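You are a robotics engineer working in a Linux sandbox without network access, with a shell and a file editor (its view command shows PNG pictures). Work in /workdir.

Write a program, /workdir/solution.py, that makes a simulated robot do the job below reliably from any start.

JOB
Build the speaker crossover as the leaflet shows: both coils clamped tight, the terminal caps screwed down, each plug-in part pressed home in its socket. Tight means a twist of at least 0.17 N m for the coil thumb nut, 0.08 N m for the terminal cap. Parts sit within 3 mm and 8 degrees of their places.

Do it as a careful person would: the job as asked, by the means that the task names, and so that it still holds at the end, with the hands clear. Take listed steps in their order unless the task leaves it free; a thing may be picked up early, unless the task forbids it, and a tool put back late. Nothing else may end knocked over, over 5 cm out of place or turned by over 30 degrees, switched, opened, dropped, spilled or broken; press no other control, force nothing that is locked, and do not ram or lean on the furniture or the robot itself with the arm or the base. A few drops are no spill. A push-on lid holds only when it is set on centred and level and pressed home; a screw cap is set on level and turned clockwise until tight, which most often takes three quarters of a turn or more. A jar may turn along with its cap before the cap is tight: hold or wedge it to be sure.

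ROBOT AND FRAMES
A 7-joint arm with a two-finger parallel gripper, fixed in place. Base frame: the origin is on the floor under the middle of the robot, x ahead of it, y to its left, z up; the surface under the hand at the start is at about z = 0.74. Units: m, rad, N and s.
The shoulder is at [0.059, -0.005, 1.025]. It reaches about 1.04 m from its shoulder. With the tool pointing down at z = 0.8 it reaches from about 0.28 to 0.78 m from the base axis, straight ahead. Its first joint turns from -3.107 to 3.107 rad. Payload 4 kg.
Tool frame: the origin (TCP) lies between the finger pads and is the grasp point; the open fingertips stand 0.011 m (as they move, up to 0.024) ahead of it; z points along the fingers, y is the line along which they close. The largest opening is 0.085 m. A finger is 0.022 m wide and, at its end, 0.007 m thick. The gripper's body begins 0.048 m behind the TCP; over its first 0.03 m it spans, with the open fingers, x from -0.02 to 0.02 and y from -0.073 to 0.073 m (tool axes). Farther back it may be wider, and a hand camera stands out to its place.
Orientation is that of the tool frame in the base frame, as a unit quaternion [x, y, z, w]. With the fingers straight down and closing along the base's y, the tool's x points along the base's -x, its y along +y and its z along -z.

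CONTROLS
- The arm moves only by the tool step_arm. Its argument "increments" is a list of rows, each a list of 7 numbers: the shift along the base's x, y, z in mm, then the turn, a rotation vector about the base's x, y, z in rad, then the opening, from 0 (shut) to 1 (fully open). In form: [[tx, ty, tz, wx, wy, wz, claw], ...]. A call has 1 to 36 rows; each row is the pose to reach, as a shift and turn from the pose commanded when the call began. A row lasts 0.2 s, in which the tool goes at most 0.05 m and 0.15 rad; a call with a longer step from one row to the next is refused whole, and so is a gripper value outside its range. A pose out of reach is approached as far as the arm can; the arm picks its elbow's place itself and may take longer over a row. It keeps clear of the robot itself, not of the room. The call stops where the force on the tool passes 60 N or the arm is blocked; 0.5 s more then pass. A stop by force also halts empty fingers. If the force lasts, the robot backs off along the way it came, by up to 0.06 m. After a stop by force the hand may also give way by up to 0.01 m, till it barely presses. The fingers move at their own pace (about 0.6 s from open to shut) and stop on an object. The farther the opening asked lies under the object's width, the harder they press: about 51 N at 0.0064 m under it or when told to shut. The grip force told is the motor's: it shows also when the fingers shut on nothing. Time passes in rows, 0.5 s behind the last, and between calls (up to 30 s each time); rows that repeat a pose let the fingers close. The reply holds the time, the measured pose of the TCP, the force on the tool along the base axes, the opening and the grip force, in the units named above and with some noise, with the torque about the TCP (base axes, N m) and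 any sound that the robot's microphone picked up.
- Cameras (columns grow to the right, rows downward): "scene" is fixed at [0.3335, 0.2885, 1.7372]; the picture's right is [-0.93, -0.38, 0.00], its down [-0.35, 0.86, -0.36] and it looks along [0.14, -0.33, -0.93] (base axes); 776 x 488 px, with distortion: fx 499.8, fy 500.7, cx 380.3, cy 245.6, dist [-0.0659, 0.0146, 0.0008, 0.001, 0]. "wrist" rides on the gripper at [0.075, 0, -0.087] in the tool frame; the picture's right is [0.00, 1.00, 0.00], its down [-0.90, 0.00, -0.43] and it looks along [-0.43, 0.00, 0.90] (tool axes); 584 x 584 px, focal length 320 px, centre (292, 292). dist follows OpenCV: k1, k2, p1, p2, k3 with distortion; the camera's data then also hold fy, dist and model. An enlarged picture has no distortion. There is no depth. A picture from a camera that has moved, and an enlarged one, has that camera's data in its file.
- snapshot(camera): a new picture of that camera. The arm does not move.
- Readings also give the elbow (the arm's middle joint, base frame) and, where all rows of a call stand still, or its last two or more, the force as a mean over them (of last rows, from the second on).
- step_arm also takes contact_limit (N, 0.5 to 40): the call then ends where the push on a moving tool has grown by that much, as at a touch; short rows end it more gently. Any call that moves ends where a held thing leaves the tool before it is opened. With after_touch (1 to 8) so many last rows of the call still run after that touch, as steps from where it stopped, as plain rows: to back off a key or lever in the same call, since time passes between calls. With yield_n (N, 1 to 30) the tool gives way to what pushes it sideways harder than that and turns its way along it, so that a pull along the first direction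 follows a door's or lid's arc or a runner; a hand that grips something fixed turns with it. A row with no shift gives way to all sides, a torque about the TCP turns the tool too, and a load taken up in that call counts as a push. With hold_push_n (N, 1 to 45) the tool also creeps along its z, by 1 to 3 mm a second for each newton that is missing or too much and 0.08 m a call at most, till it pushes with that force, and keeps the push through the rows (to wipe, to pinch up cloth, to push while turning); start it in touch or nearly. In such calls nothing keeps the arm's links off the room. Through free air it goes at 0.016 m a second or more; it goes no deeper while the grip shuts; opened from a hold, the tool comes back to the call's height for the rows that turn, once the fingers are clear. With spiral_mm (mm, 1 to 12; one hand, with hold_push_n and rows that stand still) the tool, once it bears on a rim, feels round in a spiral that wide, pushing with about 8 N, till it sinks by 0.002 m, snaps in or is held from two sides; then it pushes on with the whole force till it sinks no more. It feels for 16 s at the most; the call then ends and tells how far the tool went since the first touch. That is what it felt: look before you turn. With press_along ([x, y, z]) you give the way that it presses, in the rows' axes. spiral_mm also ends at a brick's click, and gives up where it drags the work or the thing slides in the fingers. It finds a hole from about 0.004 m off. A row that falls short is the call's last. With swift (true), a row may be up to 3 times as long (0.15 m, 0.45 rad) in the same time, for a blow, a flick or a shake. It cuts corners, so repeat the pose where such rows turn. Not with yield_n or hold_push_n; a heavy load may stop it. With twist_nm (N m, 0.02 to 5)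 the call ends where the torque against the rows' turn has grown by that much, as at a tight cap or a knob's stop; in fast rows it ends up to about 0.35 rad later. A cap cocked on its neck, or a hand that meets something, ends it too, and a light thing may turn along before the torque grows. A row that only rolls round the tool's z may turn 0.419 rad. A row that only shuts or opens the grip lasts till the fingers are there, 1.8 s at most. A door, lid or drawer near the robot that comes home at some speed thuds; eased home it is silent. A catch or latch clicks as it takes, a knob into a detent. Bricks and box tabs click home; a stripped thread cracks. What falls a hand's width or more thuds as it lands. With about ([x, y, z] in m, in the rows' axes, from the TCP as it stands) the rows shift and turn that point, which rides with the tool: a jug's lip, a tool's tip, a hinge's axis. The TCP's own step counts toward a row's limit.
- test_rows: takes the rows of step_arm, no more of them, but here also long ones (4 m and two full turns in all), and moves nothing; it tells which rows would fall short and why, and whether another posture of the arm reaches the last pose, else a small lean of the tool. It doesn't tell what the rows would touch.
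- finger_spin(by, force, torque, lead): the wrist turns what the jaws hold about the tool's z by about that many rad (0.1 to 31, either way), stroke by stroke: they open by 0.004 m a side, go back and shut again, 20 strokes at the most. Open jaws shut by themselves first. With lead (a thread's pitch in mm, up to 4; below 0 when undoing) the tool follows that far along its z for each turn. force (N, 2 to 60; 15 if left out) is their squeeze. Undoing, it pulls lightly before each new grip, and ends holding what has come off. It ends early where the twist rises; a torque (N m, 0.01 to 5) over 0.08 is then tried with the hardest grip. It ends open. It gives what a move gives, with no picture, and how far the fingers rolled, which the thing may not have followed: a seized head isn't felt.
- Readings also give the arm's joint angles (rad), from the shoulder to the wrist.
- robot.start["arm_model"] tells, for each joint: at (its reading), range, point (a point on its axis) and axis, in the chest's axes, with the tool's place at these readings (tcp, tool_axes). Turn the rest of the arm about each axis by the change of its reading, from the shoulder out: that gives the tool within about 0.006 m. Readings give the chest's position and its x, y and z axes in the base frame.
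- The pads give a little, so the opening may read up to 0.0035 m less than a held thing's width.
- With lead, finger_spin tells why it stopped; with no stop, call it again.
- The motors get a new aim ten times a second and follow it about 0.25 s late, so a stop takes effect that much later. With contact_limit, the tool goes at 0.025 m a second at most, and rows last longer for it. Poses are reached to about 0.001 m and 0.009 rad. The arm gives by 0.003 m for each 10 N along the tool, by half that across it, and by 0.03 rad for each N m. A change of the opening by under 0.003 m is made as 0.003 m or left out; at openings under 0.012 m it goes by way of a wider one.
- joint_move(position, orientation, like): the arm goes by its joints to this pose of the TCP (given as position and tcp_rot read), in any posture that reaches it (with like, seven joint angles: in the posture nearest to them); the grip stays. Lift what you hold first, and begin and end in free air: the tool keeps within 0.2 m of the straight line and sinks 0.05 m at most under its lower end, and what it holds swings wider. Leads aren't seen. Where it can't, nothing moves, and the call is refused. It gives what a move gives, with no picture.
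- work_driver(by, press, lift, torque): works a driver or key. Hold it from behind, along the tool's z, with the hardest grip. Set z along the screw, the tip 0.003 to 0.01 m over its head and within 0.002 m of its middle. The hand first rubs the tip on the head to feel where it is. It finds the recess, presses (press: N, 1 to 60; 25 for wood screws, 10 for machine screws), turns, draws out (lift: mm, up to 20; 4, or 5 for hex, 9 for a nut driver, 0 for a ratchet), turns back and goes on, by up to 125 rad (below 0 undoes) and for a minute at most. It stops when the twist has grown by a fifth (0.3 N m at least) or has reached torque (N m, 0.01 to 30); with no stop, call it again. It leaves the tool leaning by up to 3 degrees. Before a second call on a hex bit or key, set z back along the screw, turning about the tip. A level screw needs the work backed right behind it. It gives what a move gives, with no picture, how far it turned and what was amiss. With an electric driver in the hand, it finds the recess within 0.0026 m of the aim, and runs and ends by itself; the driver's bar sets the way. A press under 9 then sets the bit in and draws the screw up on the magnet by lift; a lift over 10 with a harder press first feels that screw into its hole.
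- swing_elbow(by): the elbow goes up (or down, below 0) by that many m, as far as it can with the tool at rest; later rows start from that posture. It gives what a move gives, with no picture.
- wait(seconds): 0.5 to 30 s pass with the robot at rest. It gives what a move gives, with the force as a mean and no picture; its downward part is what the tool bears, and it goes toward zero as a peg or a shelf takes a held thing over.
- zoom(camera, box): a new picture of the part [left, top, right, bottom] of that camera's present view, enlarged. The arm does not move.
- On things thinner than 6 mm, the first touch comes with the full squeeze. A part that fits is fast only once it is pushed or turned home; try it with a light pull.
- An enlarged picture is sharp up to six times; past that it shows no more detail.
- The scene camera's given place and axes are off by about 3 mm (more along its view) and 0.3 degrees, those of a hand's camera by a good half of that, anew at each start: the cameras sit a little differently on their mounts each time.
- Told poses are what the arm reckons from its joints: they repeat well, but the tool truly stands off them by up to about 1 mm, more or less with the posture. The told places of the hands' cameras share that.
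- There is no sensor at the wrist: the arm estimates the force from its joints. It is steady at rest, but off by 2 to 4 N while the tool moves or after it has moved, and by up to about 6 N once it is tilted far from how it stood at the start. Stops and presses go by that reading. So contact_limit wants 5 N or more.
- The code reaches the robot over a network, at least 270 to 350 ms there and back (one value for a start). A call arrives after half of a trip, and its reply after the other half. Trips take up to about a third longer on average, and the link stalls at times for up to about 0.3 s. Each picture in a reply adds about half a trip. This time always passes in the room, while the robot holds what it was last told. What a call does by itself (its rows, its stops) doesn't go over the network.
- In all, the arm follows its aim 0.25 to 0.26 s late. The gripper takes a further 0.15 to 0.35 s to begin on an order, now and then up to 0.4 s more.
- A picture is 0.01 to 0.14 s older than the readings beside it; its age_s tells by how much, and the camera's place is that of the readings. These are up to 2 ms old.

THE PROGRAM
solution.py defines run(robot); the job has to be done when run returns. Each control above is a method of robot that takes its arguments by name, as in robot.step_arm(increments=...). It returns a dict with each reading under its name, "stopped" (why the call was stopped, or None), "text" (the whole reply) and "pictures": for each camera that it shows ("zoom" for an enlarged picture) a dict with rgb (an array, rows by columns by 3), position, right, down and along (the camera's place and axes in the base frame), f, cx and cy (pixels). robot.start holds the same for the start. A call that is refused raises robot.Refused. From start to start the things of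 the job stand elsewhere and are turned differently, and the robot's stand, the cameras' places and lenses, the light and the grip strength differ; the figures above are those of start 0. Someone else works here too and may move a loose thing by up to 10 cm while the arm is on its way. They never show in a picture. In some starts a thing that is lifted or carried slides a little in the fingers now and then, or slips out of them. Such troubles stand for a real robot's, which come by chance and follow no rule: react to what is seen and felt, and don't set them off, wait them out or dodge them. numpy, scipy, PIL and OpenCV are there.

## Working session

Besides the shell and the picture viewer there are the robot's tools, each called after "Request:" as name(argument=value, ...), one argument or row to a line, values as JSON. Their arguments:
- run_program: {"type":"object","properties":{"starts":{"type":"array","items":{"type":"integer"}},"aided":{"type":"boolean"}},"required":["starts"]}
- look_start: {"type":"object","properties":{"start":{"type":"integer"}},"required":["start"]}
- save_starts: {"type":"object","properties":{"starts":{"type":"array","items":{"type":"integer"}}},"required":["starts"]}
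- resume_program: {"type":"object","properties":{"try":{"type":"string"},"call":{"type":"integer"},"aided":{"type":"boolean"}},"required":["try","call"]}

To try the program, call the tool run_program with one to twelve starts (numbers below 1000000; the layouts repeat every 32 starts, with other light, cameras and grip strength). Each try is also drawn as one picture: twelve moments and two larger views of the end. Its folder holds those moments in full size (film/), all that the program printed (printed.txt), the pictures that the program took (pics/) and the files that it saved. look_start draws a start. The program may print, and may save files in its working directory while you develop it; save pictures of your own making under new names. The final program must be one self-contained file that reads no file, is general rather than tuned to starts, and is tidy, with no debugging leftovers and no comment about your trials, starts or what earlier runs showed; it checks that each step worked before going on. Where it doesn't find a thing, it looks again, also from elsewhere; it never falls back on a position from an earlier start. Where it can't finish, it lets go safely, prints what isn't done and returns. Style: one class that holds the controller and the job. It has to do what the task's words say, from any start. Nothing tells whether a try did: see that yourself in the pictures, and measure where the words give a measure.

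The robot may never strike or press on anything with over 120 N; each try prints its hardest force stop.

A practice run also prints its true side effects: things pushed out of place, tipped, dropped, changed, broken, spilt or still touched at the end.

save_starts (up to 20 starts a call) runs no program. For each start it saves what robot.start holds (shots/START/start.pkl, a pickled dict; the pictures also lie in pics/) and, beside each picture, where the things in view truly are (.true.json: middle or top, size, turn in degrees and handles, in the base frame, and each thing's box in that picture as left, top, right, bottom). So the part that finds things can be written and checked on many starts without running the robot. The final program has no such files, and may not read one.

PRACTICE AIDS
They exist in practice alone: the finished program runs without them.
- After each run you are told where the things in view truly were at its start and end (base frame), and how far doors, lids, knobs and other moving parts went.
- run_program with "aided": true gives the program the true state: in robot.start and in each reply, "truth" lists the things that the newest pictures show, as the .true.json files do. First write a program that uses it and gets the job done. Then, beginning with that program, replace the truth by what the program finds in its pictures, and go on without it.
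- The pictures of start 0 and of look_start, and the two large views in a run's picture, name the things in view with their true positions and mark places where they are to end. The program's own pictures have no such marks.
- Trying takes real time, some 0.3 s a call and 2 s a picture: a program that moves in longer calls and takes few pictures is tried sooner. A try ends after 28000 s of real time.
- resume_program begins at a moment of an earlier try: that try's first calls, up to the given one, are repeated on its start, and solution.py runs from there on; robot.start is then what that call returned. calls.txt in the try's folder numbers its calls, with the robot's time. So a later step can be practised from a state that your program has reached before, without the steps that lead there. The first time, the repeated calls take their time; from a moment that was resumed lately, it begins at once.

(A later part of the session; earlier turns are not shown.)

```bash
cd /workdir && cat src/b_vision.py
```

```text
# ---------------------------------------------------------------- fitting parts to pictures
# A part's own frame lies in the middle of its body, z up as it is to stand, its pins along x.

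Outline = namedtuple('Outline', 'points tangents normals sides radii weights pins marks')


@cache
def relief():
    """The heights of the mat, the foam and the board with its fittings, on a grid of 1 mm."""
    grid = np.dstack(np.mgrid[-400:401, -300:301, 0:1])
    tops = [(solid, solid.pose[2, 3] + solid.half[2]) for solid in fixtures()]
    return np.max([top * (distance(solid, grid + (0, 0, top - 1)) < 0) for solid, top in tops], 0)


def ground(x, y):
    """The height of what a loose part can lie on."""
    return relief()[np.clip(x + 400.5, 0, 800).astype(int), np.clip(y + 300.5, 0, 600).astype(int)]


@cache
def outline(spec):
    """Samples along a part's edges. An edge's normal is the sum of its two faces' normals; a cylinder's flanks
    are its axis, set off by the radius to one side as the camera sees it."""
    half, rows, up = np.array(spec.size) / 2, [], np.array([0, 0, 1.0])

    def line(start, end, count, normal, side, radius, weight=1.0, pin=False):
        way = np.subtract(end, start)
        length = np.linalg.norm(way)
        for share in (np.arange(count) + 0.5) / count:
            rows.append((start + way * share, way / length, normal, side, radius, weight * length / count, pin, pin))

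    def circle(radius, z, count, outward, upward, rounding=0.0, weight=1.0):
        for angle in np.arange(count) * 2 * np.pi / count:
            radial = np.array([np.cos(angle), np.sin(angle), 0])
            rows.append(((radius - rounding) * radial + (z - upward * rounding) * up, np.cross(up, radial),
                         outward * radial + upward * up, 0, rounding, weight * 2 * np.pi * radius / count,
                         False, not outward * upward))

    if spec.round:
        radius = half[0] - {'coil': 0.6, 'nut': 0.3, 'cap': 0.2}.get(spec.kind, 0.1)
        rounding = 1.2 if spec.kind == 'plug' else 0.7
        bottom = -half[2] + (NUT_COLLAR[1] if spec.kind == 'nut' else 0)
        circle(radius, half[2] - (2 if spec.kind == 'coil' else 0), 24, 1, 1, rounding)
        circle(half[0] if spec.kind == 'coil' else radius, bottom, 24, 1, -1, rounding)
        for side in (-1, 1):
            line((bottom + 1) * up, (half[2] - 1) * up, int(half[2] / 2) + 1, 0 * up, side, radius)
        for end in {'plug': (), 'cap': (-1,)}.get(spec.kind, (-1, 1)):
            circle(3.4, end * half[2], 10, 0, 0.99 * end, weight=2.5)
        if spec.kind == 'coil':
            circle(half[0] - 2, half[2], 16, 0, 0.99)
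            circle(radius, 2 - half[2], 24, 0.99, 0)
        if spec.kind == 'nut':
            circle(NUT_COLLAR[0] - 0.7, -half[2], 16, 0, -0.99, weight=1.5)
    else:
        boxes = [(half, 0)]
        if spec.name == 'fuse':
            overhang, height = FUSE_LIP
            boxes = [(half - (overhang, overhang, height / 2), -height / 2), (np.append(half[:2], height / 2), half[2] - height / 2)]
        for (corner, level), (along, first, second) in product(boxes, [np.roll(np.eye(3), step, 0) for step in range(3)]):
            for normal in (first + second, first - second, second - first, -first - second):
                middle, reach = normal * (corner - 0.7) + level * up, along * (corner - 0.7)
                if normal[2] * level >= 0:
                    line(middle - reach, middle + reach, int(reach.sum() / 2.5) + 1, normal, 0, 0.7)
    for x in (-spec.pitch / 2, spec.pitch / 2) if spec.pitch else ():
        tip = np.array([x, 0, -half[2] - PIN_LENGTH])
        for side in (-1, 1):
            line(tip + up, tip + (PIN_LENGTH - 0.5) * up, 4, 0 * up, side, 0.9, 1.4, True)
            for radial in side * np.eye(3)[:2]:
                line(tip + 0.3 * radial, tip + up + radial, 1, 0 * up, 0, 0, 2, True)
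    return Outline(*(np.array(column, np.float32) for column in zip(*rows)))


def likeness(tone, colour):
    """How well each pixel has this colour, from 0 to 1."""
    return np.max([np.clip(np.minimum(tone - low, high - tone) / soft * 0.5 + 0.5, 0, 1).prod(-1)
                   for low, high, soft in np.array(COLOURS[colour], np.float32)], 0)


def edges(tone, sigma):
    """Sharp edges as (cos, sin) of twice their normal's angle, of length 1 where they stand out clearly."""
    smooth = blur(tone * np.float32([0.5, 0.5, 1]), sigma)
    across, down = cv2.Sobel(smooth, -1, 1, 0), cv2.Sobel(smooth, -1, 0, 1)
    field = np.dstack([(across ** 2 - down ** 2).sum(2), 2 * (across * down).sum(2)])
    power = np.linalg.norm(field, axis=2) + 1e-12
    slope = np.sqrt(power)
    around, noise = blur(slope, 2.5 * sigma), np.median(slope)
    return field * (np.maximum(slope - around, 0) / (around + 3 * noise) / power)[..., None]


def evidence(view, spec, middle, white, in_hand=False):
    """The view cut down to the part's surroundings, with maps of edges and of colour steps at three scales.
    A part in the hand is seen more finely, but its colour is lost in the hand's shadow."""
    right = np.cross(view.matrix[2, :3], view.matrix[1, :3])
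    here, beside = project(view, [middle, middle + right / np.linalg.norm(right)])
    scale, reach = np.linalg.norm(beside - here), 0.6 * max(spec.size) + 26
    zoom = min((7.0 if in_hand else 4.0) / scale, 1.0)
    size = int(2 * reach * scale * zoom)
    warp = np.array([[zoom, 0, size / 2 - zoom * here[0]], [0, zoom, size / 2 - zoom * here[1]], [0, 0, 1]])
    per_mm = scale * zoom
    rgb = cv2.warpAffine(blur(view.rgb.astype(np.float32), 0.4 / zoom), warp[:2], (size, size), borderMode=cv2.BORDER_REPLICATE)
    tone = tones(rgb) - white
    edge, colour = edges(tone, 0.8), likeness(blur(tone, 0.8), spec.colour) * (not in_hand)
    maps = []
    for millimetres in (2.0, 0.7, 0.4 if spec.kind in ('nut', 'cap') else 0.25):
        sigma = max(millimetres * per_mm, 0.7)
        soft = blur(colour, sigma + 0.1 * per_mm)
        step = np.dstack([cv2.Sobel(soft, -1, 1, 0), cv2.Sobel(soft, -1, 0, 1)]) * (sigma + 0.1 * per_mm) * 0.31
        spread = blur(edge, sigma) * np.hypot(sigma, 0.8) * 1.3
        spread /= np.maximum(np.linalg.norm(spread, axis=2, keepdims=True), 1)
        maps.append(np.dstack([spread, step]).astype(np.float32))
    return View(maps, warp @ view.matrix, view.eye)


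def agreement(spec, poses, views, scale):
    """For each pose, how well the part's edges and colour agree with the views: about 1 for a clear match."""
    model = outline(spec)
    rotations, total = poses[:, :3, :3].astype(np.float32), 0
    body = 1 - model.pins
    for view in views:
        eye = np.einsum('nji,nj->ni', rotations, view.eye - poses[:, :3, 3]).astype(np.float32)
        rays = model.points.T - eye[:, :, None]
        (tx, ty, tz), (rx, ry, rz) = model.tangents.T, rays.transpose(1, 0, 2)
        across = np.stack([ty * rz - tz * ry, tz * rx - tx * rz, tx * ry - ty * rx], 1)
        span = np.sqrt((across ** 2).sum(1))
        across /= span[:, None] + 1e-6
        side = np.clip(model.sides + (across * model.normals.T).sum(1), -1, 1)
        lens = (view.matrix[:, :3] @ rotations).astype(np.float32)
        pixels = lens @ (rays + across * (side * model.radii)[:, None])
        pixels = (pixels[:, :2] / pixels[:, 2:]).transpose(0, 2, 1)
        nx, ny = (inv(view.matrix[:, :3]).T[:2].astype(np.float32) @ rotations @ across).transpose(1, 0, 2)
        length = np.hypot(nx, ny) + 1e-12
        nx, ny = nx / length, ny / length
        seen = sample(view.rgb[scale], np.ascontiguousarray(pixels))
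        edge = seen[..., 0] * (nx * nx - ny * ny) + seen[..., 1] * 2 * nx * ny
        step = -side * (seen[..., 2] * nx + seen[..., 3] * ny)
        weights = model.weights * span / np.linalg.norm(eye, axis=1, keepdims=True)
        rim = (np.abs(side) >= 1) * body
        inner = (1 - rim) * body * np.clip(-(rays * model.normals.T).sum(1) / 40, 0, 1)
        if spec.pitch:
            share = np.clip((model.points[:, 2] + spec.size[2] / 2) / np.minimum(rz, -1e-3), 0, 1)
            x, y = model.points[:, 0] - share * rx, -share * ry
            if spec.round:
                covered = np.hypot(x, y) < spec.size[0] / 2
            else:
                covered = (np.abs(x) < spec.size[0] / 2) & (np.abs(y) < spec.size[1] / 2)
            inner += 2 * model.pins * ((eye[:, 2:] < -spec.size[2] / 2) | ~covered)
        total += (weights * (rim * (edge + step) + 0.5 * inner * (edge - 0.15 * model.marks))).sum(1) / (weights * rim).sum(1) / 2
    return total / len(views)


def foot_of(spec):
    """The middle of a part's underside, or between its pins' tips."""
    return np.array([0, 0, -spec.size[2] / 2 - (PIN_LENGTH if spec.pitch else 0)])


@cache
def hull(spec):
    """Points on a part's body, and its pins' tips."""
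    model = outline(spec)
    body = (model.points + model.normals * model.radii[:, None] * 0.8)[model.pins == 0]
    if spec.round:
        body = np.vstack([body] + [body[:24] * (1, 1, share) for share in (-0.5, 0, 0.5)])
    return body, foot_of(spec) + [(-spec.pitch / 2, 0, 0), (spec.pitch / 2, 0, 0)]


def floating(spec, poses):
    """For each pose, how far the part hangs over the ground; pins may stick in it."""
    gaps = []
    for points in hull(spec):
        x, y, z = (poses[:, :3, :3] @ points.T + poses[:, :3, 3:]).transpose(1, 0, 2)
        gaps.append((z - ground(x, y)).min(1))
    return np.minimum(gaps[0], np.maximum(gaps[1], 0))


def jiggled(poses, axes, spread, random):
    """The poses, each shifted and turned about its middle by chance; `spread` is in mm and degrees along `axes`."""
    steps = random.normal(size=(len(poses), 6)) * spread * random.uniform(0.2, 1.3, (len(poses), 1))
    steps *= random.random(steps.shape) < 0.6
    poses = poses.copy()
    poses[:, :3, 3] += steps[:, :3] @ axes.T
    poses[:, :3, :3] = Rotation.from_rotvec(np.radians(steps[:, 3:]) @ axes.T).as_matrix() @ poses[:, :3, :3]
    return poses


def spins(axis, degrees):
    poses = np.tile(np.eye(4), (len(degrees), 1, 1))
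    poses[:, :3, :3] = Rotation.from_euler(axis, np.reshape(degrees, (-1, 1)), degrees=True).as_matrix()
    return poses


def climb(spec, poses, views, penalty, axes=np.eye(3), freedom=np.ones(6), flips=True):
    """The best pose near any of these, with its score: many climbers on coarse maps, ever fewer on finer ones."""
    random = np.random.default_rng(0)
    spread = np.array([1, 1, 1, 4, 4, 4]) * freedom
    for scale, keep, rounds, stride in ((0, 120, 3, 3.0), (0, 40, 3, 1.8), (1, 20, 4, 1.2), (1, 6, 4, 0.7),
                                        (2, 2, 4, 0.4), (2, 1, 4, 0.2)):
        def rate(some):
            return agreement(spec, some, views, scale) - penalty(some)

        scores = rate(poses)
        order = np.argsort(-scores)[:keep]
        poses, scores = poses[order], scores[order]
        brood = min(600 // len(poses), 120)
        for _ in range(rounds):
            young = jiggled(np.repeat(poses, brood, 0), axes, spread * stride, random)
            count = len(young)
            if spec.round and spec.pitch:
                young = young @ spins('z', random.normal(size=count) * 40 * stride * (random.random(count) < 0.4))
            if flips and scale == 1:
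                quarters = random.integers(4, size=count) * (random.random(count) < 0.3)
                young = young @ spins('y', quarters * (180 if spec.round else 90))
            rated = rate(young).reshape(-1, brood)
            best = young.reshape(-1, brood, 4, 4)[np.arange(len(poses)), rated.argmax(1)]
            better = rated.max(1) > scores
            poses[better], scores[better] = best[better], rated.max(1)[better]
    return scores[0], poses[0]


def body_tones(spec, part, views, white):
    """The tones that the views show well inside the part's outline."""
    points = carry(part, hull(spec)[0] * np.reshape([0.4, 0.6, 0.8], (3, 1, 1)))
    return np.vstack([tones(sample(blur(view.rgb, 1.0), project(view, points))) for view in views]) - white


def filling(spec, part, views, white):
    """How much of the part has its colour, in the view with the least glare."""
    return max(likeness(body_tones(spec, part, [view], white), spec.colour).mean() for view in views)


def judge(spec, part, views, white):
    """How sure each view is to show the part in this pose: over 0.3 for a fair match."""
    scores = [agreement(spec, part[None], [evidence(view, spec, part[:3, 3], white)], 2)[0] for view in views]
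    return np.array(scores) * ramp(filling(spec, part, views, white), 0.1, 0.6)


def fit_loose(spec, middle, views, white):
    """The pose of a part that lies, stands or leans somewhere near this point."""
    random, count = np.random.default_rng(0), 3000
    usual, rare = (90, [0, 180]) if spec.kind == 'plug' else (0, [90, 90, 180])
    resting = np.where(random.random(count) < 0.7, usual, random.choice(rare, count))
    poses = spins('z', random.uniform(0, 360, count)) @ spins('x', resting)
    poses = poses @ spins('z', random.uniform(0, 360, count) * (spec.round | (random.random(count) < 0.1)))
    poses = jiggled(poses, np.eye(3), np.outer(random.random(count) < 0.4, (0, 0, 0, 30, 30, 0)), random)
    poses[:, :2, 3] = middle[:2] + random.normal(size=(count, 2)) * 4
    poses[:, 2, 3] = -50
    poses[:, 2, 3] -= floating(spec, poses) - random.uniform(0, 10, count) * (random.random(count) < 0.15)

    def penalty(some):
        return 0.15 * ramp(np.abs(floating(spec, some)), 1, 12) + 0.04 * (some[:, 2, 2] < -0.6)

    maps = [evidence(view, spec, middle, white) for view in views]
    _, part = climb(spec, poses, maps, penalty)
    if spec.kind == 'disc' and part[2, 2] < 0:
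        part = part @ turn('x', 180)
    if (flat := laid_flat(spec, part)) is not None:
        slid = jiggled(np.repeat(flat[None], 30, 0), np.eye(3), (1, 1, 0, 0, 0, 2), random)
        _, part = climb(spec, slid, maps, penalty, freedom=np.array([1, 1, 0, 0, 0, 1]), flips=False)
    return part


def fit_held(spec, expected, hand, view, white):
    """The pose of a part between the pads, where it may have slid and tipped from the expected one.
    One view tells little of depth, so a level shift along the line of sight counts as unlikely."""
    random, freedom = np.random.default_rng(0), np.array([1, 0.2, 1, 0, 1, 0])
    poses = np.repeat(expected[None], 1500, 0)
    poses[1:] = jiggled(poses[1:], hand[:3, :3], freedom * (4, 2, 4, 5, 12, 5), random)
    sight = (expected[:3, 3] - view.eye) * (1, 1, 0) / np.linalg.norm(expected[:3, 3] - view.eye)

    def penalty(some):
        slid = some[:, :3, 3] - expected[:3, 3]
        tipped = np.degrees(np.linalg.norm(some[:, :3, 2] - expected[:3, 2], axis=1))
        spun = 1 - some[:, :3, 0] @ expected[:3, 0]
        return (0.1 * np.hypot(slid @ sight, 0.7) + 0.25 * spun
                - 0.04 * np.exp(-(slid ** 2).sum(1) / 4) - 0.03 * np.exp(-tipped / 2))

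    maps = [evidence(view, spec, expected[:3, 3], white, in_hand=True)]
    return climb(spec, poses, maps, penalty, hand[:3, :3], freedom, flips=False)[1]


def find_socket(spec, view, white):
    """How far the socket's funnels are seen from their reckoned places, across the line of sight; 0 if unclear."""
    angles = np.arange(32) * np.pi / 16
    ring = FUNNEL_RADIUS * np.stack([np.cos(angles), np.sin(angles), 0 * angles], 1)
    rims = np.array([ring + spec.place + (side * spec.pitch / 2, 0, 0) for side in (-1, 1)])
    across = np.cross(spec.place - view.eye, (0, 0, 1))
    axes = np.array([axis / np.linalg.norm(axis) for axis in (across, np.cross(across, spec.place - view.eye))])
    shifts = np.mgrid[-1.5:1.5:31j, -1.5:1.5:31j].reshape(2, -1).T @ axes
    maps = evidence(view, spec, np.array(spec.place), white, in_hand=True)
    dx, dy = (project(maps, np.roll(rims, 1, 1)) - project(maps, np.roll(rims, -1, 1))).reshape(-1, 2).T
    seen = sample(maps.rgb[2], project(maps, shifts[:, None] + rims.reshape(-1, 3)))
    scores = ((seen[..., 0] * (dy * dy - dx * dx) - seen[..., 1] * 2 * dx * dy) / (dx * dx + dy * dy)).mean(1)
    return shifts[scores.argmax()] * (scores.max() > 0.2)


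def laid_flat(spec, part):
    """The pose set exactly level on the ground, if the part rests in its usual way on one level; else None."""
    down = -part[2, :3]
    usual = np.array([0, 0, -1.0]) if not spec.pitch else down * (spec.round, 1, 0)
    if spec.name == 'fuse':
        usual[2] = -FUSE_LIP[0] / (spec.size[2] - FUSE_LIP[1])
    usual = usual / max(np.linalg.norm(usual), 1e-9)
    if down @ usual < np.cos(np.radians(7 if spec.pitch else 10)):
        return None
    flat = part @ pose(rotvec=np.cross(usual, down))
    body, pins = hull(spec)
    x, y, z = carry(flat, np.vstack([body * 0.88, pins * (0.9 if spec.pitch else 0)])).T
    level = ground(*flat[:2, 3])
    height = level + (body @ usual).max() + 0.15
    if (ground(x, y) > np.maximum(level, z + 1)).any() or abs(flat[2, 3] - height) > 3.5:
        return None
    return placed(flat, (*flat[:2, 3], height))


# ---------------------------------------------------------------- searching the table

Sighting = namedtuple('Sighting', 'score spec part light')


def kinds_of(specs):
    """One of each set of parts that look the same."""
    return list({(spec.size, spec.colour): spec for spec in specs}.values())


def spot_parts(view, specs, white):
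    """For each spec, the places in this view where a closed outline of its size holds its colour: (score, x, y, z)."""
    corners = unproject(view, [(0, 0), (0, 584), (584, 0), (584, 584)], 16)[:, :2]
    low, high = np.maximum(corners.min(0), (-470, -275)), np.minimum(corners.max(0), (470, 330))
    xs, ys = np.arange(low[0], high[0]), np.arange(low[1], high[1])
    if min(len(xs), len(ys)) < 30:
        return [[] for _ in specs]
    rgb = top_view(view._replace(rgb=blur(view.rgb, 0.7)), xs, ys, 16)
    valid = cv2.erode((rgb.sum(2) > 0).astype(np.float32), np.ones((7, 7)))
    tone = tones(rgb) - white
    edge = edges(tone, 0.8) * valid[..., None]
    angles = np.arange(16) * np.pi / 8
    facing = [ramp(blur(edge @ np.float32([np.cos(2 * angle), np.sin(2 * angle)]), 0.8), 0, 0.15) for angle in angles[:8]]
    facing = [np.pad(cv2.dilate(strength, np.ones((2, 2))), 45) for strength in facing] * 2
    tone, valid = blur(tone, 0.8)[::2, ::2], valid[::2, ::2]

    def outlined(angle, strength, radius):
        row, column = 45 + round(radius * np.sin(angle)), 45 + round(radius * np.cos(angle))
        return strength[row:row + len(ys):2, column:column + len(xs):2]

    def mean_between(image, inner, outer):
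        radii = np.hypot(*np.mgrid[-48:49:2, -48:49:2])
        kernel = ((radii >= inner) & (radii <= outer)).astype(np.float32)
        return cv2.filter2D(image, -1, kernel / kernel.sum())

    def raised(x, y):
        return unproject(view, project(view, (x, y, 16)), 31 if inside(BOARD, x, y) else 16)

    found = []
    for spec in specs:
        inner, outer = min(spec.size[0], max(spec.size[1:])) / 2, np.linalg.norm(spec.size) / 2
        closed = np.mean([np.max([outlined(angle, strength, radius) for radius in np.arange(inner - 3, outer + 1, 2)], 0)
                          for angle, strength in zip(angles, facing)], 0)
        colour = likeness(tone, spec.colour) * valid
        within, beyond = mean_between(colour, 0, inner - 1), mean_between(colour, inner + 5, outer + 6)
        score = blur(closed ** 2 * (0.15 + within) * (1 - 0.7 * beyond), 0.8)
        peaks = np.argwhere((score == cv2.dilate(score, np.ones((11, 11)))) & (score > 0.15))
        found.append([(score[row, column], *raised(xs[2 * column], ys[2 * row])) for row, column in peaks])
    return found


def find_parts(views, wanted, white, trust):
    """The poses of the wanted parts, by spec; each thing on the table counts as one part only.
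    `trust` weighs a sighting of a spec at a point."""
    kinds = kinds_of(wanted)
    spots = [sum(lists, []) for lists in zip(*(spot_parts(view, kinds, white) for view in views))]
    sightings = []
    for spec, found in zip(kinds, spots):
        tried = []
        for score, *point in sorted(found, reverse=True):
            point = np.array(point)
            if score < 0.25 or len(tried) > 12:
                break
            near = [view for view in views if np.abs(project(view, point) - 292).max() < 292 - max(spec.size)]
            if near and trust(spec, point) and all(np.linalg.norm(point - other) > 14 for other in tried):
                tried.append(point)
                near = sorted(near, key=lambda view: np.linalg.norm(view.eye - point))[:3]
                part = fit_loose(spec, point, near, white)
                score = np.sqrt(score) * judge(spec, part, near, white).mean() * trust(spec, part[:3, 3])
                sightings.append(Sighting(score, spec, part, np.median(body_tones(spec, part, near, white)[..., 2])))
    things = []
    for sighting in sorted(sightings, key=lambda sighting: -sighting.score):
        same = [thing for thing in things if distance(body_of(thing[0].spec, thing[0].part), sighting.part[:3, 3]) < 3]
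        if same:
            same[0].append(sighting)
        elif sighting.score > 0.1:
            things.append([sighting])

    def fitting(spec, thing):
        return next((sighting for sighting in thing if sighting.spec.size == spec.size
                     and (sighting.spec.colour == spec.colour or spec.kind == 'plug')), Sighting(0, spec, None, 0))

    table = [[fitting(spec, thing) for thing in things] for spec in wanted]
    scores = np.reshape([[sighting.score for sighting in row] for row in table], (len(wanted), -1))
    chosen = {wanted[row]: table[row][column] for row, column in zip(*linear_sum_assignment(scores, maximize=True))
              if scores[row, column] > 0.1}
    bright, dull = (spec for spec in KIT if spec.name.endswith('resistor'))
    if bright in wanted:
        resistors = sorted((chosen.pop(spec) for spec in (bright, dull) if spec in chosen), key=lambda sighting: sighting.light)
        chosen |= zip([bright] if len(resistors) == 1 and resistors[0].light > 0.3 else [dull, bright], resistors)
    return {spec: sighting.part for spec, sighting in chosen.items()}


def find_white(views):
    """The tones of the grey mat, against which all colours are told."""
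    xs, ys = np.arange(-340.0, -130, 4), np.arange(-215.0, 100, 4)
    pixels = np.vstack([top_view(view, xs, ys, MAT_TOP).reshape(-1, 3) for view in views])
    return np.median(tones(pixels[pixels.sum(1) > 0]), 0)


def find_leaflet(views, white):
    """The pose of the middle of the leaflet's front edge, by where the white paper meets the table."""
    xs, ys = np.arange(-480.0, 480, 2), np.arange(60.0, 400, 2)
    paper, count = 0, 0
    for view in views:
        rgb = top_view(view, xs, ys, 0)
        valid = rgb.sum(2) > 0
        red, blue, light = np.moveaxis(tones(rgb) - white, -1, 0)
        paper, count = paper + valid * (red - blue < 0.35) * ramp(light, -0.35, -0.1) * (red > -0.1), count + valid
    paper = np.where(count > 0, paper / np.maximum(count, 1), 0.3).astype(np.float32)
    paper[inside(BORDER, *np.meshgrid(xs, ys))] = 0
    template = np.zeros((17, 231), np.float32)
    template[:8, 10:-10], template[8:], template[8:, 10:-10] = -1, -1, 1
    options = []
    for yaw in np.arange(-25, 25.1, 1):
        warp = cv2.getRotationMatrix2D((len(xs) / 2, len(ys) / 3), yaw, 1)
        response = cv2.filter2D(cv2.warpAffine(paper, warp, paper.shape[::-1]), -1, template, borderType=cv2.BORDER_CONSTANT)
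        _, best, _, pixel = cv2.minMaxLoc(response)
        column, row = cv2.invertAffineTransform(warp) @ (*pixel, 1)
        options.append((best / (9 * 211), xs[0] + 2 * column, ys[0] + 2 * row - 1, yaw))
    score, x, y, yaw = max(options)
    return score, shift(x, y) @ turn('z', yaw)
```

```bash
cd /workdir && cat src/a_base.py src/c_plan.py
```

```text
"""Builds the speaker crossover: coils, clamp discs, thumb nuts, terminal caps and plug-in parts.

Lengths are in mm. Places are in the job frame: its origin lies on the table under the middle of the
circuit board, x runs to the right along the board, y towards the leaflet and z up. Poses are 4 x 4 matrices.
"""
from collections import namedtuple
from contextlib import suppress
from functools import cache
from itertools import product

import cv2
import numpy as np
from scipy.optimize import least_squares, linear_sum_assignment
from scipy.spatial.transform import Rotation

# ---------------------------------------------------------------- the kit

TABLE_HEIGHT = 740.0
MAT_TOP, FOAM_TOP, BOARD_TOP, POST_SEAT, SOCKET_TOP, BORE_LEVEL = 9.0, 19.0, 21.0, 28.7, 30.0, 28.8
MAT = (-350, 350, -225, 115)
BORDER = (-372, 372, -247, 137)
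BOARD = (-125, 125, -82, 82)
FOAMS = [(160, 330, y - 18, y + 18) for y in (15, -65, -145)]
PIN_LENGTH, FUNNEL_RADIUS = 8.0, 2.4
FUSE_LIP = (0.6, 3.0)  # how far it stands out, and its height
NUT_COLLAR = (6.5, 3.0)  # its radius and height, under the knurled head
STUD_TOPS = {(-80, 32): 65, (-8, 32): 61}
POST_TOPS = {(52, 42): 40, (98, 42): 40}
TORQUES = {'nut': 0.27, 'cap': 0.17}
MOST_PUSH = 47.0
SQUEEZE = 6.5  # how far under a part's width the fingers are told to shut
RELEASE = 4.0  # how far over it they open between mounted parts

# Ranges of (red, blue, brightness) tones against the grey mat, and how softly each range ends.
COLOURS = {
    'red': [((0.5, -0.3, -3), (3, 0.15, 3), (0.1, 0.08, 1))],
    'orange': [((0.38, -3, -3), (1.0, -0.28, 3), (0.06, 0.08, 1)), ((0.25, -0.4, 0.08), (0.6, -0.14, 3), (0.05, 0.04, 0.08))],
    'yellow': [((0.05, -3, -3), (0.42, -0.62, 3), (0.06, 0.1, 1)), ((-0.12, -3, 0.1), (0.25, -0.24, 3), (0.05, 0.06, 0.1))],
    'green': [((-3, -3, -3), (-0.48, -0.42, 3), (0.08, 0.08, 1))],
    'blue': [((-0.6, 0.25, -3), (0.0, 3, 3), (0.1, 0.1, 1))],
    'white': [((-0.08, -0.2, 0.08), (0.16, 0.06, 3), (0.05, 0.05, 0.25))],
    'grey': [((0.015, -0.14, -0.6), (0.16, 0.05, 0.27), (0.03, 0.04, 0.15))],
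    'black': [((-0.03, -0.14, -3), (0.17, 0.12, -0.33), (0.04, 0.05, 0.22))],
    'coil': [((-0.02, -0.2, -3), (0.4, 0.08, -0.5), (0.05, 0.05, 0.3)), ((0.36, -3, -3), (3, -0.2, 3), (0.06, 0.08, 1))],
}

# kind: coil, disc, nut, cap or plug. size: of the body, as it stands in its place. place: of its foot's middle.
Spec = namedtuple('Spec', 'name kind colour size round pitch place')
KIT = [
    Spec('large coil', 'coil', 'coil', (52, 52, 26), True, 0, (-80, 32, BOARD_TOP)),
    Spec('small coil', 'coil', 'coil', (38, 38, 22), True, 0, (-8, 32, BOARD_TOP)),
    Spec("large coil's disc", 'disc', 'white', (30, 30, 8), True, 0, (-80, 32, BOARD_TOP + 26)),
    Spec("small coil's disc", 'disc', 'white', (30, 30, 8), True, 0, (-8, 32, BOARD_TOP + 22)),
    Spec("large coil's thumb nut", 'nut', 'yellow', (22, 22, 12), True, 0, (-80, 32, BOARD_TOP + 34)),
    Spec("small coil's thumb nut", 'nut', 'yellow', (22, 22, 12), True, 0, (-8, 32, BOARD_TOP + 30)),
    Spec('red terminal cap', 'cap', 'red', (18, 18, 18), True, 0, (52, 42, POST_SEAT)),
    Spec('black terminal cap', 'cap', 'black', (18, 18, 18), True, 0, (98, 42, POST_SEAT)),
    Spec('white resistor', 'plug', 'white', (26, 11, 24), False, 15, (48, -16, SOCKET_TOP)),
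    Spec('grey resistor', 'plug', 'grey', (26, 11, 24), False, 15, (48, -54, SOCKET_TOP)),
    Spec('relay', 'plug', 'orange', (28, 13, 25), False, 20, (92, -16, SOCKET_TOP)),
    Spec('fuse', 'plug', 'red', (30, 10, 22), False, 16, (92, -54, SOCKET_TOP)),
    Spec('film capacitor', 'plug', 'yellow', (31, 15, 25), False, 22, (2, -40, SOCKET_TOP)),
    Spec('midrange capacitor', 'plug', 'green', (18, 18, 30), True, 7.5, (-44, -40, SOCKET_TOP)),
    Spec('bass capacitor', 'plug', 'blue', (25, 25, 40), True, 10, (-88, -40, SOCKET_TOP)),
]

View = namedtuple('View', 'rgb matrix eye')


# ---------------------------------------------------------------- geometry

def pose(position=(0, 0, 0), rotvec=(0, 0, 0)):
    matrix = np.eye(4)
    matrix[:3, :3] = Rotation.from_rotvec(rotvec).as_matrix()
    matrix[:3, 3] = position
    return matrix


def shift(x=0.0, y=0.0, z=0.0):
    return pose((x, y, z))


def turn(axis, degrees):
    return pose(rotvec=np.radians(degrees) * np.eye(3)['xyz'.index(axis)])


def carry(matrix, points):
    """The points, given in a pose's own frame, in the frame around it."""
    return np.asarray(points, float) @ matrix[:3, :3].T + matrix[:3, 3]


def placed(matrix, position):
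    """The same orientation at another position."""
    matrix = matrix.copy()
    matrix[:3, 3] = position
    return matrix


def rotvec_of(matrix):
    return Rotation.from_matrix(matrix[:3, :3]).as_rotvec()


def wrap(degrees, period=360):
    return (degrees + period / 2) % period - period / 2


def bearing(vector):
    return np.degrees(np.arctan2(vector[1], vector[0]))


def inside(rectangle, x, y, margin=0.0):
    left, right, front, back = rectangle
    return (x > left - margin) & (x < right + margin) & (y > front - margin) & (y < back + margin)


inv = np.linalg.inv
DOWN = turn('y', 180)


def lean_and_yaw(tool):
    """Splits a tool pose into its lean from straight down (a level rotation vector) and its yaw."""
    axis = np.cross((0, 0, -1), tool[:3, 2])
    sine = np.linalg.norm(axis)
    lean = axis * np.arctan2(sine, -tool[2, 2]) / max(sine, 1e-9)
    return lean, bearing((pose(rotvec=-lean) @ tool @ DOWN)[:3, 0])


def tool_pose(position, yaw, lean=(0, 0, 0)):
    return pose(position, lean) @ turn('z', yaw) @ DOWN


# ---------------------------------------------------------------- pictures

def camera_pose(picture):
    camera = np.eye(4)
    camera[:3, :3] = np.transpose([picture['right'], picture['down'], picture['along']])
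    camera[:3, 3] = np.asarray(picture['position']) * 1000
    return camera


def make_view(picture, camera):
    lens = np.array([[picture['f'], 0, picture['cx'] - 0.5],
                     [0, picture.get('fy', picture['f']), picture['cy'] - 0.5], [0, 0, 1]])
    rgb = np.ascontiguousarray(picture['rgb'])
    if 'dist' in picture:
        rgb = cv2.undistort(rgb, lens, np.asarray(picture['dist'], float))
    return View(rgb, lens @ inv(camera)[:3], camera[:3, 3])


def project(view, points):
    rays = np.asarray(points, float) @ view.matrix[:, :3].T + view.matrix[:, 3]
    return rays[..., :2] / np.maximum(rays[..., 2:], 1.0)


def unproject(view, pixels, level):
    pixels = np.asarray(pixels, float)
    rays = np.concatenate([pixels, np.ones_like(pixels[..., :1])], -1) @ inv(view.matrix[:, :3]).T
    return view.eye + rays * (level - view.eye[2]) / np.minimum(rays[..., 2:], -1e-6)


def sample(image, pixels):
    """The image at these pixels (an array of rows by columns by 2); 0 outside."""
    return cv2.remap(image, pixels.astype(np.float32), None, cv2.INTER_LINEAR)


def top_view(view, xs, ys, level):
    x, y = np.meshgrid(xs, ys)
    return sample(view.rgb, project(view, np.stack([x, y, np.full_like(x, level)], -1))).astype(np.float32)


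def blur(image, sigma):
    return cv2.GaussianBlur(image, (0, 0), sigma)


def ramp(value, low, high):
    return np.clip((value - low) / (high - low), 0, 1)


def tones(rgb):
    """Red and blue against green, and the brightness, all as logarithms."""
    red, green, blue = np.moveaxis(np.log(np.asarray(rgb, np.float32) + 8), -1, 0)
    return np.stack([red - green, blue - green, (red + green + blue) / 3], -1)


def find_mat(views):
    """The job frame, roughly, from views in the base frame: by the green board and border and the pink foam."""
    step = 5.0
    xs, ys = np.arange(-300, 1400, step), np.arange(-950, 950, step)
    green = pink = 0
    for view in views:
        red, blue, _ = np.moveaxis(tones(top_view(view, xs, ys, TABLE_HEIGHT + 14)), -1, 0)
        green = np.maximum(green, ramp(-red, 0.15, 0.3) * ramp(-blue, -0.02, 0.1))
        pink = np.maximum(pink, ramp(red, 0.1, 0.2) * ramp(blue, -0.22, -0.1))
    seen = np.dstack([green, pink]).astype(np.float32)
    grid = np.arange(-450, 451, step)

    def match(yaw):
        x, y, _ = np.moveaxis(carry(turn('z', -yaw), np.dstack([*np.meshgrid(grid, grid), 0 * np.outer(grid, grid)])), -1, 0)
        board, mat = inside(BOARD, x, y, -7), inside(MAT, x, y)
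        foam = sum(inside(strip, x, y) for strip in FOAMS)
        wanted = np.dstack([board + 0.5 * (inside(BORDER, x, y) & ~mat), 2.0 * foam])
        template = wanted - 0.5 * (mat[..., None] & (wanted == 0))
        _, best, _, (column, row) = cv2.minMaxLoc(cv2.matchTemplate(seen, template.astype(np.float32), cv2.TM_CCORR))
        middle = len(grid) // 2
        return best / wanted.sum(), yaw, (xs[column + middle], ys[row + middle], TABLE_HEIGHT)

    yaw = max(map(match, range(-180, 180, 6)))[1]
    score, yaw, position = max(map(match, yaw + np.arange(-4, 4.1, 0.5)))
    return score, shift(*position) @ turn('z', yaw)


def bores_of(spec):
    return [(spec.place[0] + side * spec.pitch / 2, spec.place[1], BORE_LEVEL) for side in (-1, 1)]


def find_bores(view, bores, reach):
    """Those of the bores that this view shows, and their pixels; their pattern is sought up to `reach` from its place."""
    step = 0.25
    xs, ys = np.arange(-135, 135, step), np.arange(-90, 20, step)
    light = blur(top_view(view, xs, ys, BORE_LEVEL).mean(2), 1.0)
    ring = cv2.circle(np.zeros((29, 29), np.uint8), (14, 14), 14, 1)
    around = cv2.erode(blur(light, 1.5), ring)
    dark = (around - blur(light, 2.0)) / (around + 8)
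    spots = []
    for row, column in np.argwhere((dark == cv2.dilate(dark, np.ones((15, 15)))) & (dark > 0.3)):
        weight = np.maximum((around[row, column] + light[row, column]) / 2 - light[row - 7:row + 8, column - 7:column + 8], 0)
        if weight.shape == (15, 15):
            offset = np.array([weight.sum(0), weight.sum(1)]) @ np.arange(-7, 8) / weight.sum()
            spots.append((xs[column] + step * offset[0], ys[row] + step * offset[1], BORE_LEVEL))
    spots = np.reshape(spots, (-1, 3))
    best_gaps, best_score = None, min(4, 0.8 * len(bores))
    for yaw in np.arange(-0.2, 0.21, 0.04) * reach:
        offsets = spots[None] - carry(turn('z', yaw), bores)[:, None]
        for offset in offsets[np.linalg.norm(offsets, axis=-1) < reach]:
            gaps = np.linalg.norm(offsets - offset, axis=-1)
            score = np.maximum(1 - (gaps.min(1) / 3) ** 2, 0).sum()
            if score > best_score:
                best_gaps, best_score = gaps, score
    if best_gaps is None:
        return [], []
    matched = best_gaps.min(1) < 3
    return bores[matched], project(view, spots[best_gaps.argmin(1)[matched]])


# ---------------------------------------------------------------- room for the hand

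Solid = namedtuple('Solid', 'pose half rounding')
MOST_LEAN = 61


def block(rectangle, top):
    left, right, front, back = rectangle
    return Solid(shift((left + right) / 2, (front + back) / 2, top - 100), ((right - left) / 2, (back - front) / 2, 100), 0)


def pillar(x, y, radius, top):
    return Solid(shift(x, y, top - 100), (radius, radius, 100), radius)


# The cloth to the left of the mat; the leads and the amplifier to its right.
SURROUNDINGS = [block((-900, -420, -300, 400), 45), block((420, 900, -300, 400), 10), block((395, 900, 235, 700), 150)]


def body_of(spec, part, margin=0.0):
    half = np.array(spec.size) / 2 + margin
    return Solid(part, half, half[0] * spec.round)


def pins_of(spec, part):
    return Solid(part @ shift(z=-(spec.size[2] + PIN_LENGTH) / 2), (spec.pitch / 2 + 1, 1, PIN_LENGTH / 2), 0)


def seat_of(spec):
    """The part's pose in its place."""
    return shift(*spec.place) @ shift(z=spec.size[2] / 2)


@cache
def fixtures():
    """The table, the mat, the foam strips and the board with its studs, posts and sockets."""
    solids = [block((-900, 900, -900, 900), 0), block(MAT, MAT_TOP), block(BOARD, BOARD_TOP)]
    solids += [block(strip, FOAM_TOP) for strip in FOAMS]
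    solids += [pillar(*place, 3, top) for place, top in (STUD_TOPS | POST_TOPS).items()]
    solids += [pillar(*place, 8.5, POST_SEAT) for place in POST_TOPS]
    for spec in KIT:
        if spec.pitch:
            (x, y, _), (half_x, half_y, _) = spec.place, np.array(spec.size) / 2 + 1
            solids.append(block((x - half_x, x + half_x, y - half_y, y + half_y), SOCKET_TOP))
    return solids


def distance(solid, points):
    """How far the points lie outside the solid; below 0 inside it."""
    local = np.abs(carry(inv(solid.pose), points)) - solid.half
    x, y, z = local[..., 0] + solid.rounding, local[..., 1] + solid.rounding, local[..., 2]
    side = np.hypot(np.maximum(x, 0), np.maximum(y, 0)) + np.minimum(np.maximum(x, y), 0) - solid.rounding
    return np.hypot(np.maximum(side, 0), np.maximum(z, 0)) + np.minimum(np.maximum(side, z), 0)


def finger_tip(width):
    """How far the fingertips stand ahead of the TCP at this opening."""
    return np.sqrt(57.1 ** 2 - (width / 2 - 4.9) ** 2) - 32.5


@cache
def hand_points(width):
    """Balls (x, y, z, radius) in the tool frame that outline the hand; the bulky pieces have a margin."""
    tip, pad = finger_tip(width), width / 2
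    half = [(x, pad + y, tip, 0) for x in (-11, -5.5, 0, 5.5, 11) for y in (0, 7)]
    half += [(x, pad + y, tip - z, 0) for x in (-11, 11) for y in (0, 7) for z in (6, 13, 22, 36)]
    half += [(x, pad + 13, tip - z, 0) for x in (-7.5, 0, 7.5) for z in (6, 14, 24)]
    half += [(x, pad + y, tip - z, 2) for x in (-10, 10) for y, z in ((17, 36), (27, 42), (35, 48))]
    half += [(x, y, -48, 2) for x in (-20, 20) for y in (0, 25, 50, min(pad + 40, 73))]
    half += [(87, 13, -83, 3), (101, 13, -108, 3), (65, 13, -92, 3), (-53, 14, -82, 2), (-53, 14, -122, 2),
             (-36, 14, -82, 2), (85, 48, -145, 4), (85, 48, -170, 4), (85, 0, -158, 8), (35, 48, -158, 8)]
    axis = [(0, 0, -z, radius) for z, radius in ((115, 42), (150, 50), (200, 52), (255, 55), (310, 62))]
    return np.array(half + [(x, -y, z, radius) for x, y, z, radius in half] + axis, float)


def clearance(tools, width, solids):
    """For each tool pose, the least gap between the hand and the solids, up to 30."""
    tools, balls = np.asarray(tools), hand_points(width)
    points = np.einsum('nij,pj->npi', tools[:, :3, :3], balls[:, :3]) + tools[:, None, :3, 3]
    middles = points.mean(0)
    margins = np.linalg.norm(points - middles, axis=2).max(0) + balls[:, 3] + 30
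    gaps = np.full(len(tools), 30.0)
    for solid in solids:
        near = distance(solid, middles) < margins
        if near.any():
            gaps = np.minimum(gaps, (distance(solid, points[:, near]) - balls[near, 3]).min(1))
    return gaps


def arm_strain(tool, shoulder):
    """How awkward a pose is for the arm with its elbow up: 0 is easy, over 1 is out of reach."""
    upper_arm, forearm, hand = 420.8, 314.3, 309.5
    span = tool[:3, 3] - hand * tool[:3, 2] - shoulder
    length = np.linalg.norm(span)
    stretch = max((length - 660) / 58, (300 - length) / 50, 0)
    if stretch > 1:
        return stretch
    ahead = span / length
    up = np.array([0, 0, 1]) - ahead * ahead[2]
    along = (upper_arm ** 2 - forearm ** 2 + length ** 2) / (2 * length)
    elbow = ahead * along + up / np.linalg.norm(up) * np.sqrt(upper_arm ** 2 - along ** 2)
    bend = np.degrees(np.arccos(np.clip((span - elbow) @ tool[:3, 2] / forearm, -1, 1)))
    return max(stretch, (bend - 98) / 15)


def between(start, goal, stride, extra_turn=0):
    """Poses in small steps up to the goal; the yaw goes the short way round, plus the extra turn."""
    (lean, yaw), (last_lean, last_yaw) = lean_and_yaw(start), lean_and_yaw(goal)
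    swing, way = wrap(last_yaw - yaw) + extra_turn, goal[:3, 3] - start[:3, 3]
    angle = np.hypot(np.radians(swing), np.linalg.norm(last_lean - lean))
    angle += 0.3 * min(abs(np.radians(swing)), np.linalg.norm(last_lean - lean))
    count = int(max(np.linalg.norm(way) / stride, angle / 0.14)) + 1
    return [tool_pose(start[:3, 3] + way * share, yaw + swing * share, lean + (last_lean - lean) * share)
            for share in np.arange(1, count + 1) / count]


def lean_of(tool):
    return np.degrees(np.arccos(np.clip(-tool[2, 2], -1, 1)))


def backed_off(tool, length):
    """The tool drawn back upwards, in the plane between its pads."""
    way = np.array([0, 0, 1]) - tool[:3, 1] * tool[2, 1]
    return shift(*way * length / np.linalg.norm(way)) @ tool


# ---------------------------------------------------------------- ways to hold a part

# tools: poses of the tool in the part's frame, all turned alike; costs: how slight or lopsided each hold is.
Holds = namedtuple('Holds', 'tools costs width pitch')


@cache
def holds_of(spec):
    length, thickness, height = spec.size
    sides = [(range(0, 360, 15), length, 0)] if spec.round else [((90, 270), length, thickness), ((0, 180), thickness, length)]
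    tips, rim, found = np.mgrid[-14:15:2, 0:1, -8:17].reshape(3, -1).T + (0, 0, 0.5), 2.5 if spec.round else 1.5, []
    for yaws, width, breadth in sides:
        face = np.mgrid[-0.47:0.47:17j, 0:1, -0.47:0.47:17j].reshape(3, -1).T * (breadth, 0, height)
        for pitch in range(-180, 180, 5):
            turned = turn('y', pitch) @ DOWN
            points = face @ turned[:3, :3]
            covered = (np.abs(points[:, 0] - tips[:, :1]) < 11 - rim) & (points[:, 2] < tips[:, 2:] - rim)
            extent = covered.mean(1) * height if spec.round else np.sqrt(covered.mean(1) * height * breadth)
            middles = covered @ points / np.maximum(covered.sum(1, keepdims=True), 1)
            costs = ramp(-extent, -11, -3) + np.linalg.norm(middles, axis=1) / 30 + np.abs(middles - tips)[:, 0] / 20
            usable = (extent > 3.4) & (tips[:, 2] - (hull(spec)[0] @ turned[:3, 2]).min() < 34)
            tools = np.repeat(turned[None], usable.sum(), 0)
            tools[:, :3, 3] = carry(turned, tips[usable] - (0, 0, finger_tip(width)))
            found += [Holds(turn('z', yaw) @ tools, costs[usable], width, pitch) for yaw in yaws]
    return found


def pinches_of(spec, part):
    """Rough grips from all sides, by whatever faces, corners or pins stand out: (tool pose, width, cost)."""
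    points = carry(part, np.vstack(hull(spec)))
    lowest = max(points[:, 2].min(), ground(*part[:2, 3]))
    for yaw, pitch, aside in product(range(0, 360, 10), (0, 15, -15, 30, -30), (0, 3, -3, 6, -6)):
        tips = shift(*part[:2, 3], lowest + 1.5 + 11 * abs(np.sin(np.radians(pitch))))
        tips = tips @ turn('z', yaw) @ shift(x=aside) @ turn('y', pitch) @ DOWN
        x, y, z = carry(inv(tips), points).T
        x, y = (values[(np.abs(x) < 11.5) & (z < 0)] for values in (x, y))
        if len(y) > 5:
            low, high = y.min(), y.max()
            first, second = x[y < low + 1.2].mean(), x[y > high - 1.2].mean()
            tool = tips @ shift(y=(low + high) / 2, z=-finger_tip(high - low))
            yield tool, round(high - low), abs(first - second) / 6 + abs(first + second) / 30 + abs(pitch) / 40


@cache
def rests_of(spec):
    """The ways a part can be set down: which of its directions then points down, and a cost for what is left to do."""
    around = [np.array([np.sin(angle), np.cos(angle), 0]) for angle in np.radians(np.arange(0, 360, 5 if spec.round else 180))]
    up = np.array([0, 0, 1.0])
    if spec.pitch:
        return [(down, 0.8 * down[0] ** 2) for down in around] + [(up, 6)]
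    return [(-up, 0), (up, 0 if spec.kind == 'disc' else 12)] + [(down, 6) for down in around]


def best_rest(spec, tool):
    """For a tool pose in the part's frame: the cost of the best way to set the part down, and its direction down."""
    downs, costs = map(np.array, zip(*rests_of(spec)))
    leans = np.arccos(np.clip(downs @ tool[:3, 2], -1, 1))
    costs = costs + leans ** 2 + 2 * np.abs(downs @ tool[:3, 1]) + 100 * (leans > np.radians(MOST_LEAN))
    return costs.min(), downs[costs.argmin()]


def resting(spec, down):
    """The part's pose on the mat's level with this direction down, over the origin."""
    rotation, _ = Rotation.align_vectors([(0, 0, -1)], [down])
    depth = np.hypot(*down[:2]) * spec.size[1] / 2 + abs(down[2]) * spec.size[2] / 2
    return pose((0, 0, MAT_TOP + depth), rotation.as_rotvec())


def seats_of(spec):
    """All poses in which the part sits right in its place."""
    return seat_of(spec) @ spins('z', (0, 180) if spec.pitch else range(0, 360, 30))
```

```bash
cd /workdir && for s in 0 1 2 4 5 7 9 15; do echo -n "$s: "; grep -oE "w[0-9.]+ g[0-9]+" runs/027_start$s/log.txt | grep -v " g0" | uniq | head -60 | awk '{print $1,$2}' | tr '\n' ' ' | cut -c1-420; echo; done
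```

```text
0: w52.4 g50 w52.4 g49 w0.0 g41 w38.4 g50 w0.0 g41 w30.0 g30 w30.0 g31 w30.0 g30 w0.0 g41 w29.6 g39 w0.0 g41 w21.6 g40 w21.6 g39 w0.0 g36 w21.6 g39 w21.6 g38 w0.0 g36 w18.0 g44 w18.0 g45 w18.0 g43 w0.0 g41 w18.0 g35 w18.0 g36 w0.0 g40 w26.0 g39 w0.0 g41 w0.0 g40 w26.0 g40 w26.0 g39 w26.0 g40 w0.0 g41 w28.4 g39 w28.0 g43 w0.0 g41 w0.0 g40 w30.0 g40 w29.6 g40 w0.0 g41 w30.8 g40 w0.0 g41 w17.6 g36 w17.6 g37 w17.6 g35 w17.6

1: w52.4 g40 w0.0 g41 w37.9 g30 w0.0 g28 w30.0 g30 w30.0 g31 w0.0 g41 w30.0 g30 w30.0 g31 w30.0 g30 w0.0 g42 w21.6 g30 w0.0 g41 w21.6 g30 w0.0 g41 w18.0 g30 w0.0 g40 w18.0 g30 w17.5 g30 w0.0 g41 w26.0 g29 w0.0 g41 w26.0 g30 w0.0 g41 w28.1 g30 w28.1 g29 w30.0 g30 w29.5 g30 w0.0 g41 w30.7 g31 w0.0 g40 w0.0 g41 w18.0 g30 w0.0 g38 w28.1 g30 w17.5 g30 w17.5 g31 w17.5 g30 w18.0 g30 w17.5 g30 w18.0 g30 w17.5 g30 w18.0 g30 w17.

2: w51.6 g37 w51.6 g36 w51.6 g37 w0.0 g48 w38.4 g35 w38.0 g37 w38.0 g36 w0.0 g46 w30.0 g30 w30.0 g29 w30.0 g28 w0.0 g49 w29.6 g35 w29.6 g34 w29.6 g35 w0.0 g49 w22.0 g30 w22.0 g31 w0.0 g42 w21.6 g35 w0.0 g42 w18.0 g35 w0.0 g48 w17.6 g32 w0.0 g49 w32.0 g26 w26.0 g34 w0.0 g47 w0.0 g48 w26.0 g33 w0.0 g47 w0.0 g48 w28.0 g35 w28.0 g34 w28.0 g35 w28.0 g32 w28.0 g31 w28.0 g34 w28.0 g32 w28.0 g33 w28.0 g32 w28.0 g33 w28.0 g35 w2

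4: w52.5 g35 w0.0 g44 w38.4 g33 w38.4 g32 w37.8 g32 w0.0 g44 w30.1 g29 w30.1 g28 w0.0 g45 w29.4 g27 w0.0 g39 w22.1 g32 w22.1 g33 w0.0 g45 w22.1 g32 w21.8 g32 w0.0 g39 w17.9 g32 w0.0 g44 w17.6 g32 w17.6 g33 w17.6 g32 w0.0 g45 w25.9 g33 w25.9 g32 w25.9 g30 w0.0 g45 w0.0 g44 w25.9 g32 w0.0 g44 w0.0 g45 w28.2 g32 w28.2 g33 w28.2 g30 w0.0 g39 w28.2 g32 w28.2 g31 w28.2 g32 w28.2 g31 w28.2 g33 w29.4 g32 w0.0 g44 w30.7 g32 w31.

5: w51.7 g33 w52.4 g35 w52.4 g34 w52.4 g35 w0.0 g45 w38.5 g34 w38.5 g33 w0.0 g45 w29.7 g32 w0.0 g44 w29.9 g32 w0.0 g39 w21.6 g32 w21.6 g33 w0.0 g40 w21.6 g32 w21.6 g33 w21.6 g32 w0.0 g44 w17.6 g32 w17.6 g33 w0.0 g44 w17.6 g32 w17.6 g33 w0.0 g45 w26.0 g33 w0.0 g45 w26.0 g32 w26.0 g33 w0.0 g44 w27.9 g32 w27.9 g33 w0.0 g44 w0.0 g45 w29.9 g33 w29.9 g32 w29.7 g32 w0.0 g45 w30.8 g31 w30.8 g32 w0.0 g44 w17.6 g32 w18.0 g32 w17.

7: w51.8 g55 w0.0 g46 w38.5 g55 w38.5 g54 w38.2 g55 w0.0 g45 w29.9 g44 w29.9 g43 w29.9 g44 w29.9 g43 w0.0 g45 w29.9 g43 w29.9 g44 w0.0 g46 w21.6 g43 w21.6 g44 w21.6 g43 w21.6 g44 w0.0 g40 w21.6 g43 w21.6 g44 w21.6 g43 w0.0 g45 w18.0 g40 w18.0 g39 w0.0 g46 w18.0 g48 w18.0 g49 w0.0 g46 w25.9 g43 w0.0 g46 w0.0 g44 w25.9 g48 w25.9 g49 w25.9 g48 w0.0 g45 w28.1 g44 w30.2 g55 w29.9 g54 w29.5 g43 w0.0 g46 w31.0 g44 w0.0 g45 w17

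9: w52.4 g40 w52.4 g41 w51.6 g36 w51.2 g31 w51.6 g31 w0.0 g40 w37.6 g36 w0.0 g42 w29.6 g30 w29.6 g31 w0.0 g42 w29.6 g31 w29.6 g30 w0.0 g42 w22.0 g31 w22.0 g30 w0.0 g42 w22.0 g31 w22.0 g30 w22.0 g31 w0.0 g41 w18.0 g31 w17.6 g31 w0.0 g42 w18.0 g36 w17.6 g31 w17.6 g30 w0.0 g41 w26.0 g31 w0.0 g42 w26.0 g31 w0.0 g42 w0.0 g41 w28.0 g31 w28.0 g32 w28.0 g31 w0.0 g41 w0.0 g42 w28.8 g31 w28.8 g30 w29.6 g31 w0.0 g42 w30.8 g36 w30.

15: w51.5 g40 w52.6 g50 w52.6 g49 w0.0 g38 w38.5 g50 w0.0 g41 w29.5 g40 w0.0 g41 w29.9 g39 w0.0 g41 w21.6 g40 w0.0 g41 w22.0 g40 w0.0 g36 w18.0 g36 w0.0 g41 w18.0 g44 w0.0 g41 w25.9 g40 w25.9 g39 w0.0 g40 w0.0 g41 w25.9 g40 w0.0 g41 w28.1 g40 w0.0 g41 w29.9 g40 w29.5 g39 w0.0 g41 w31.0 g43 w0.0 g41 w38.2 g40 w17.6 g36 w18.0 g35 w17.6 g35 w0.0 g41 w24.8 g39 w0.0 g41 
```

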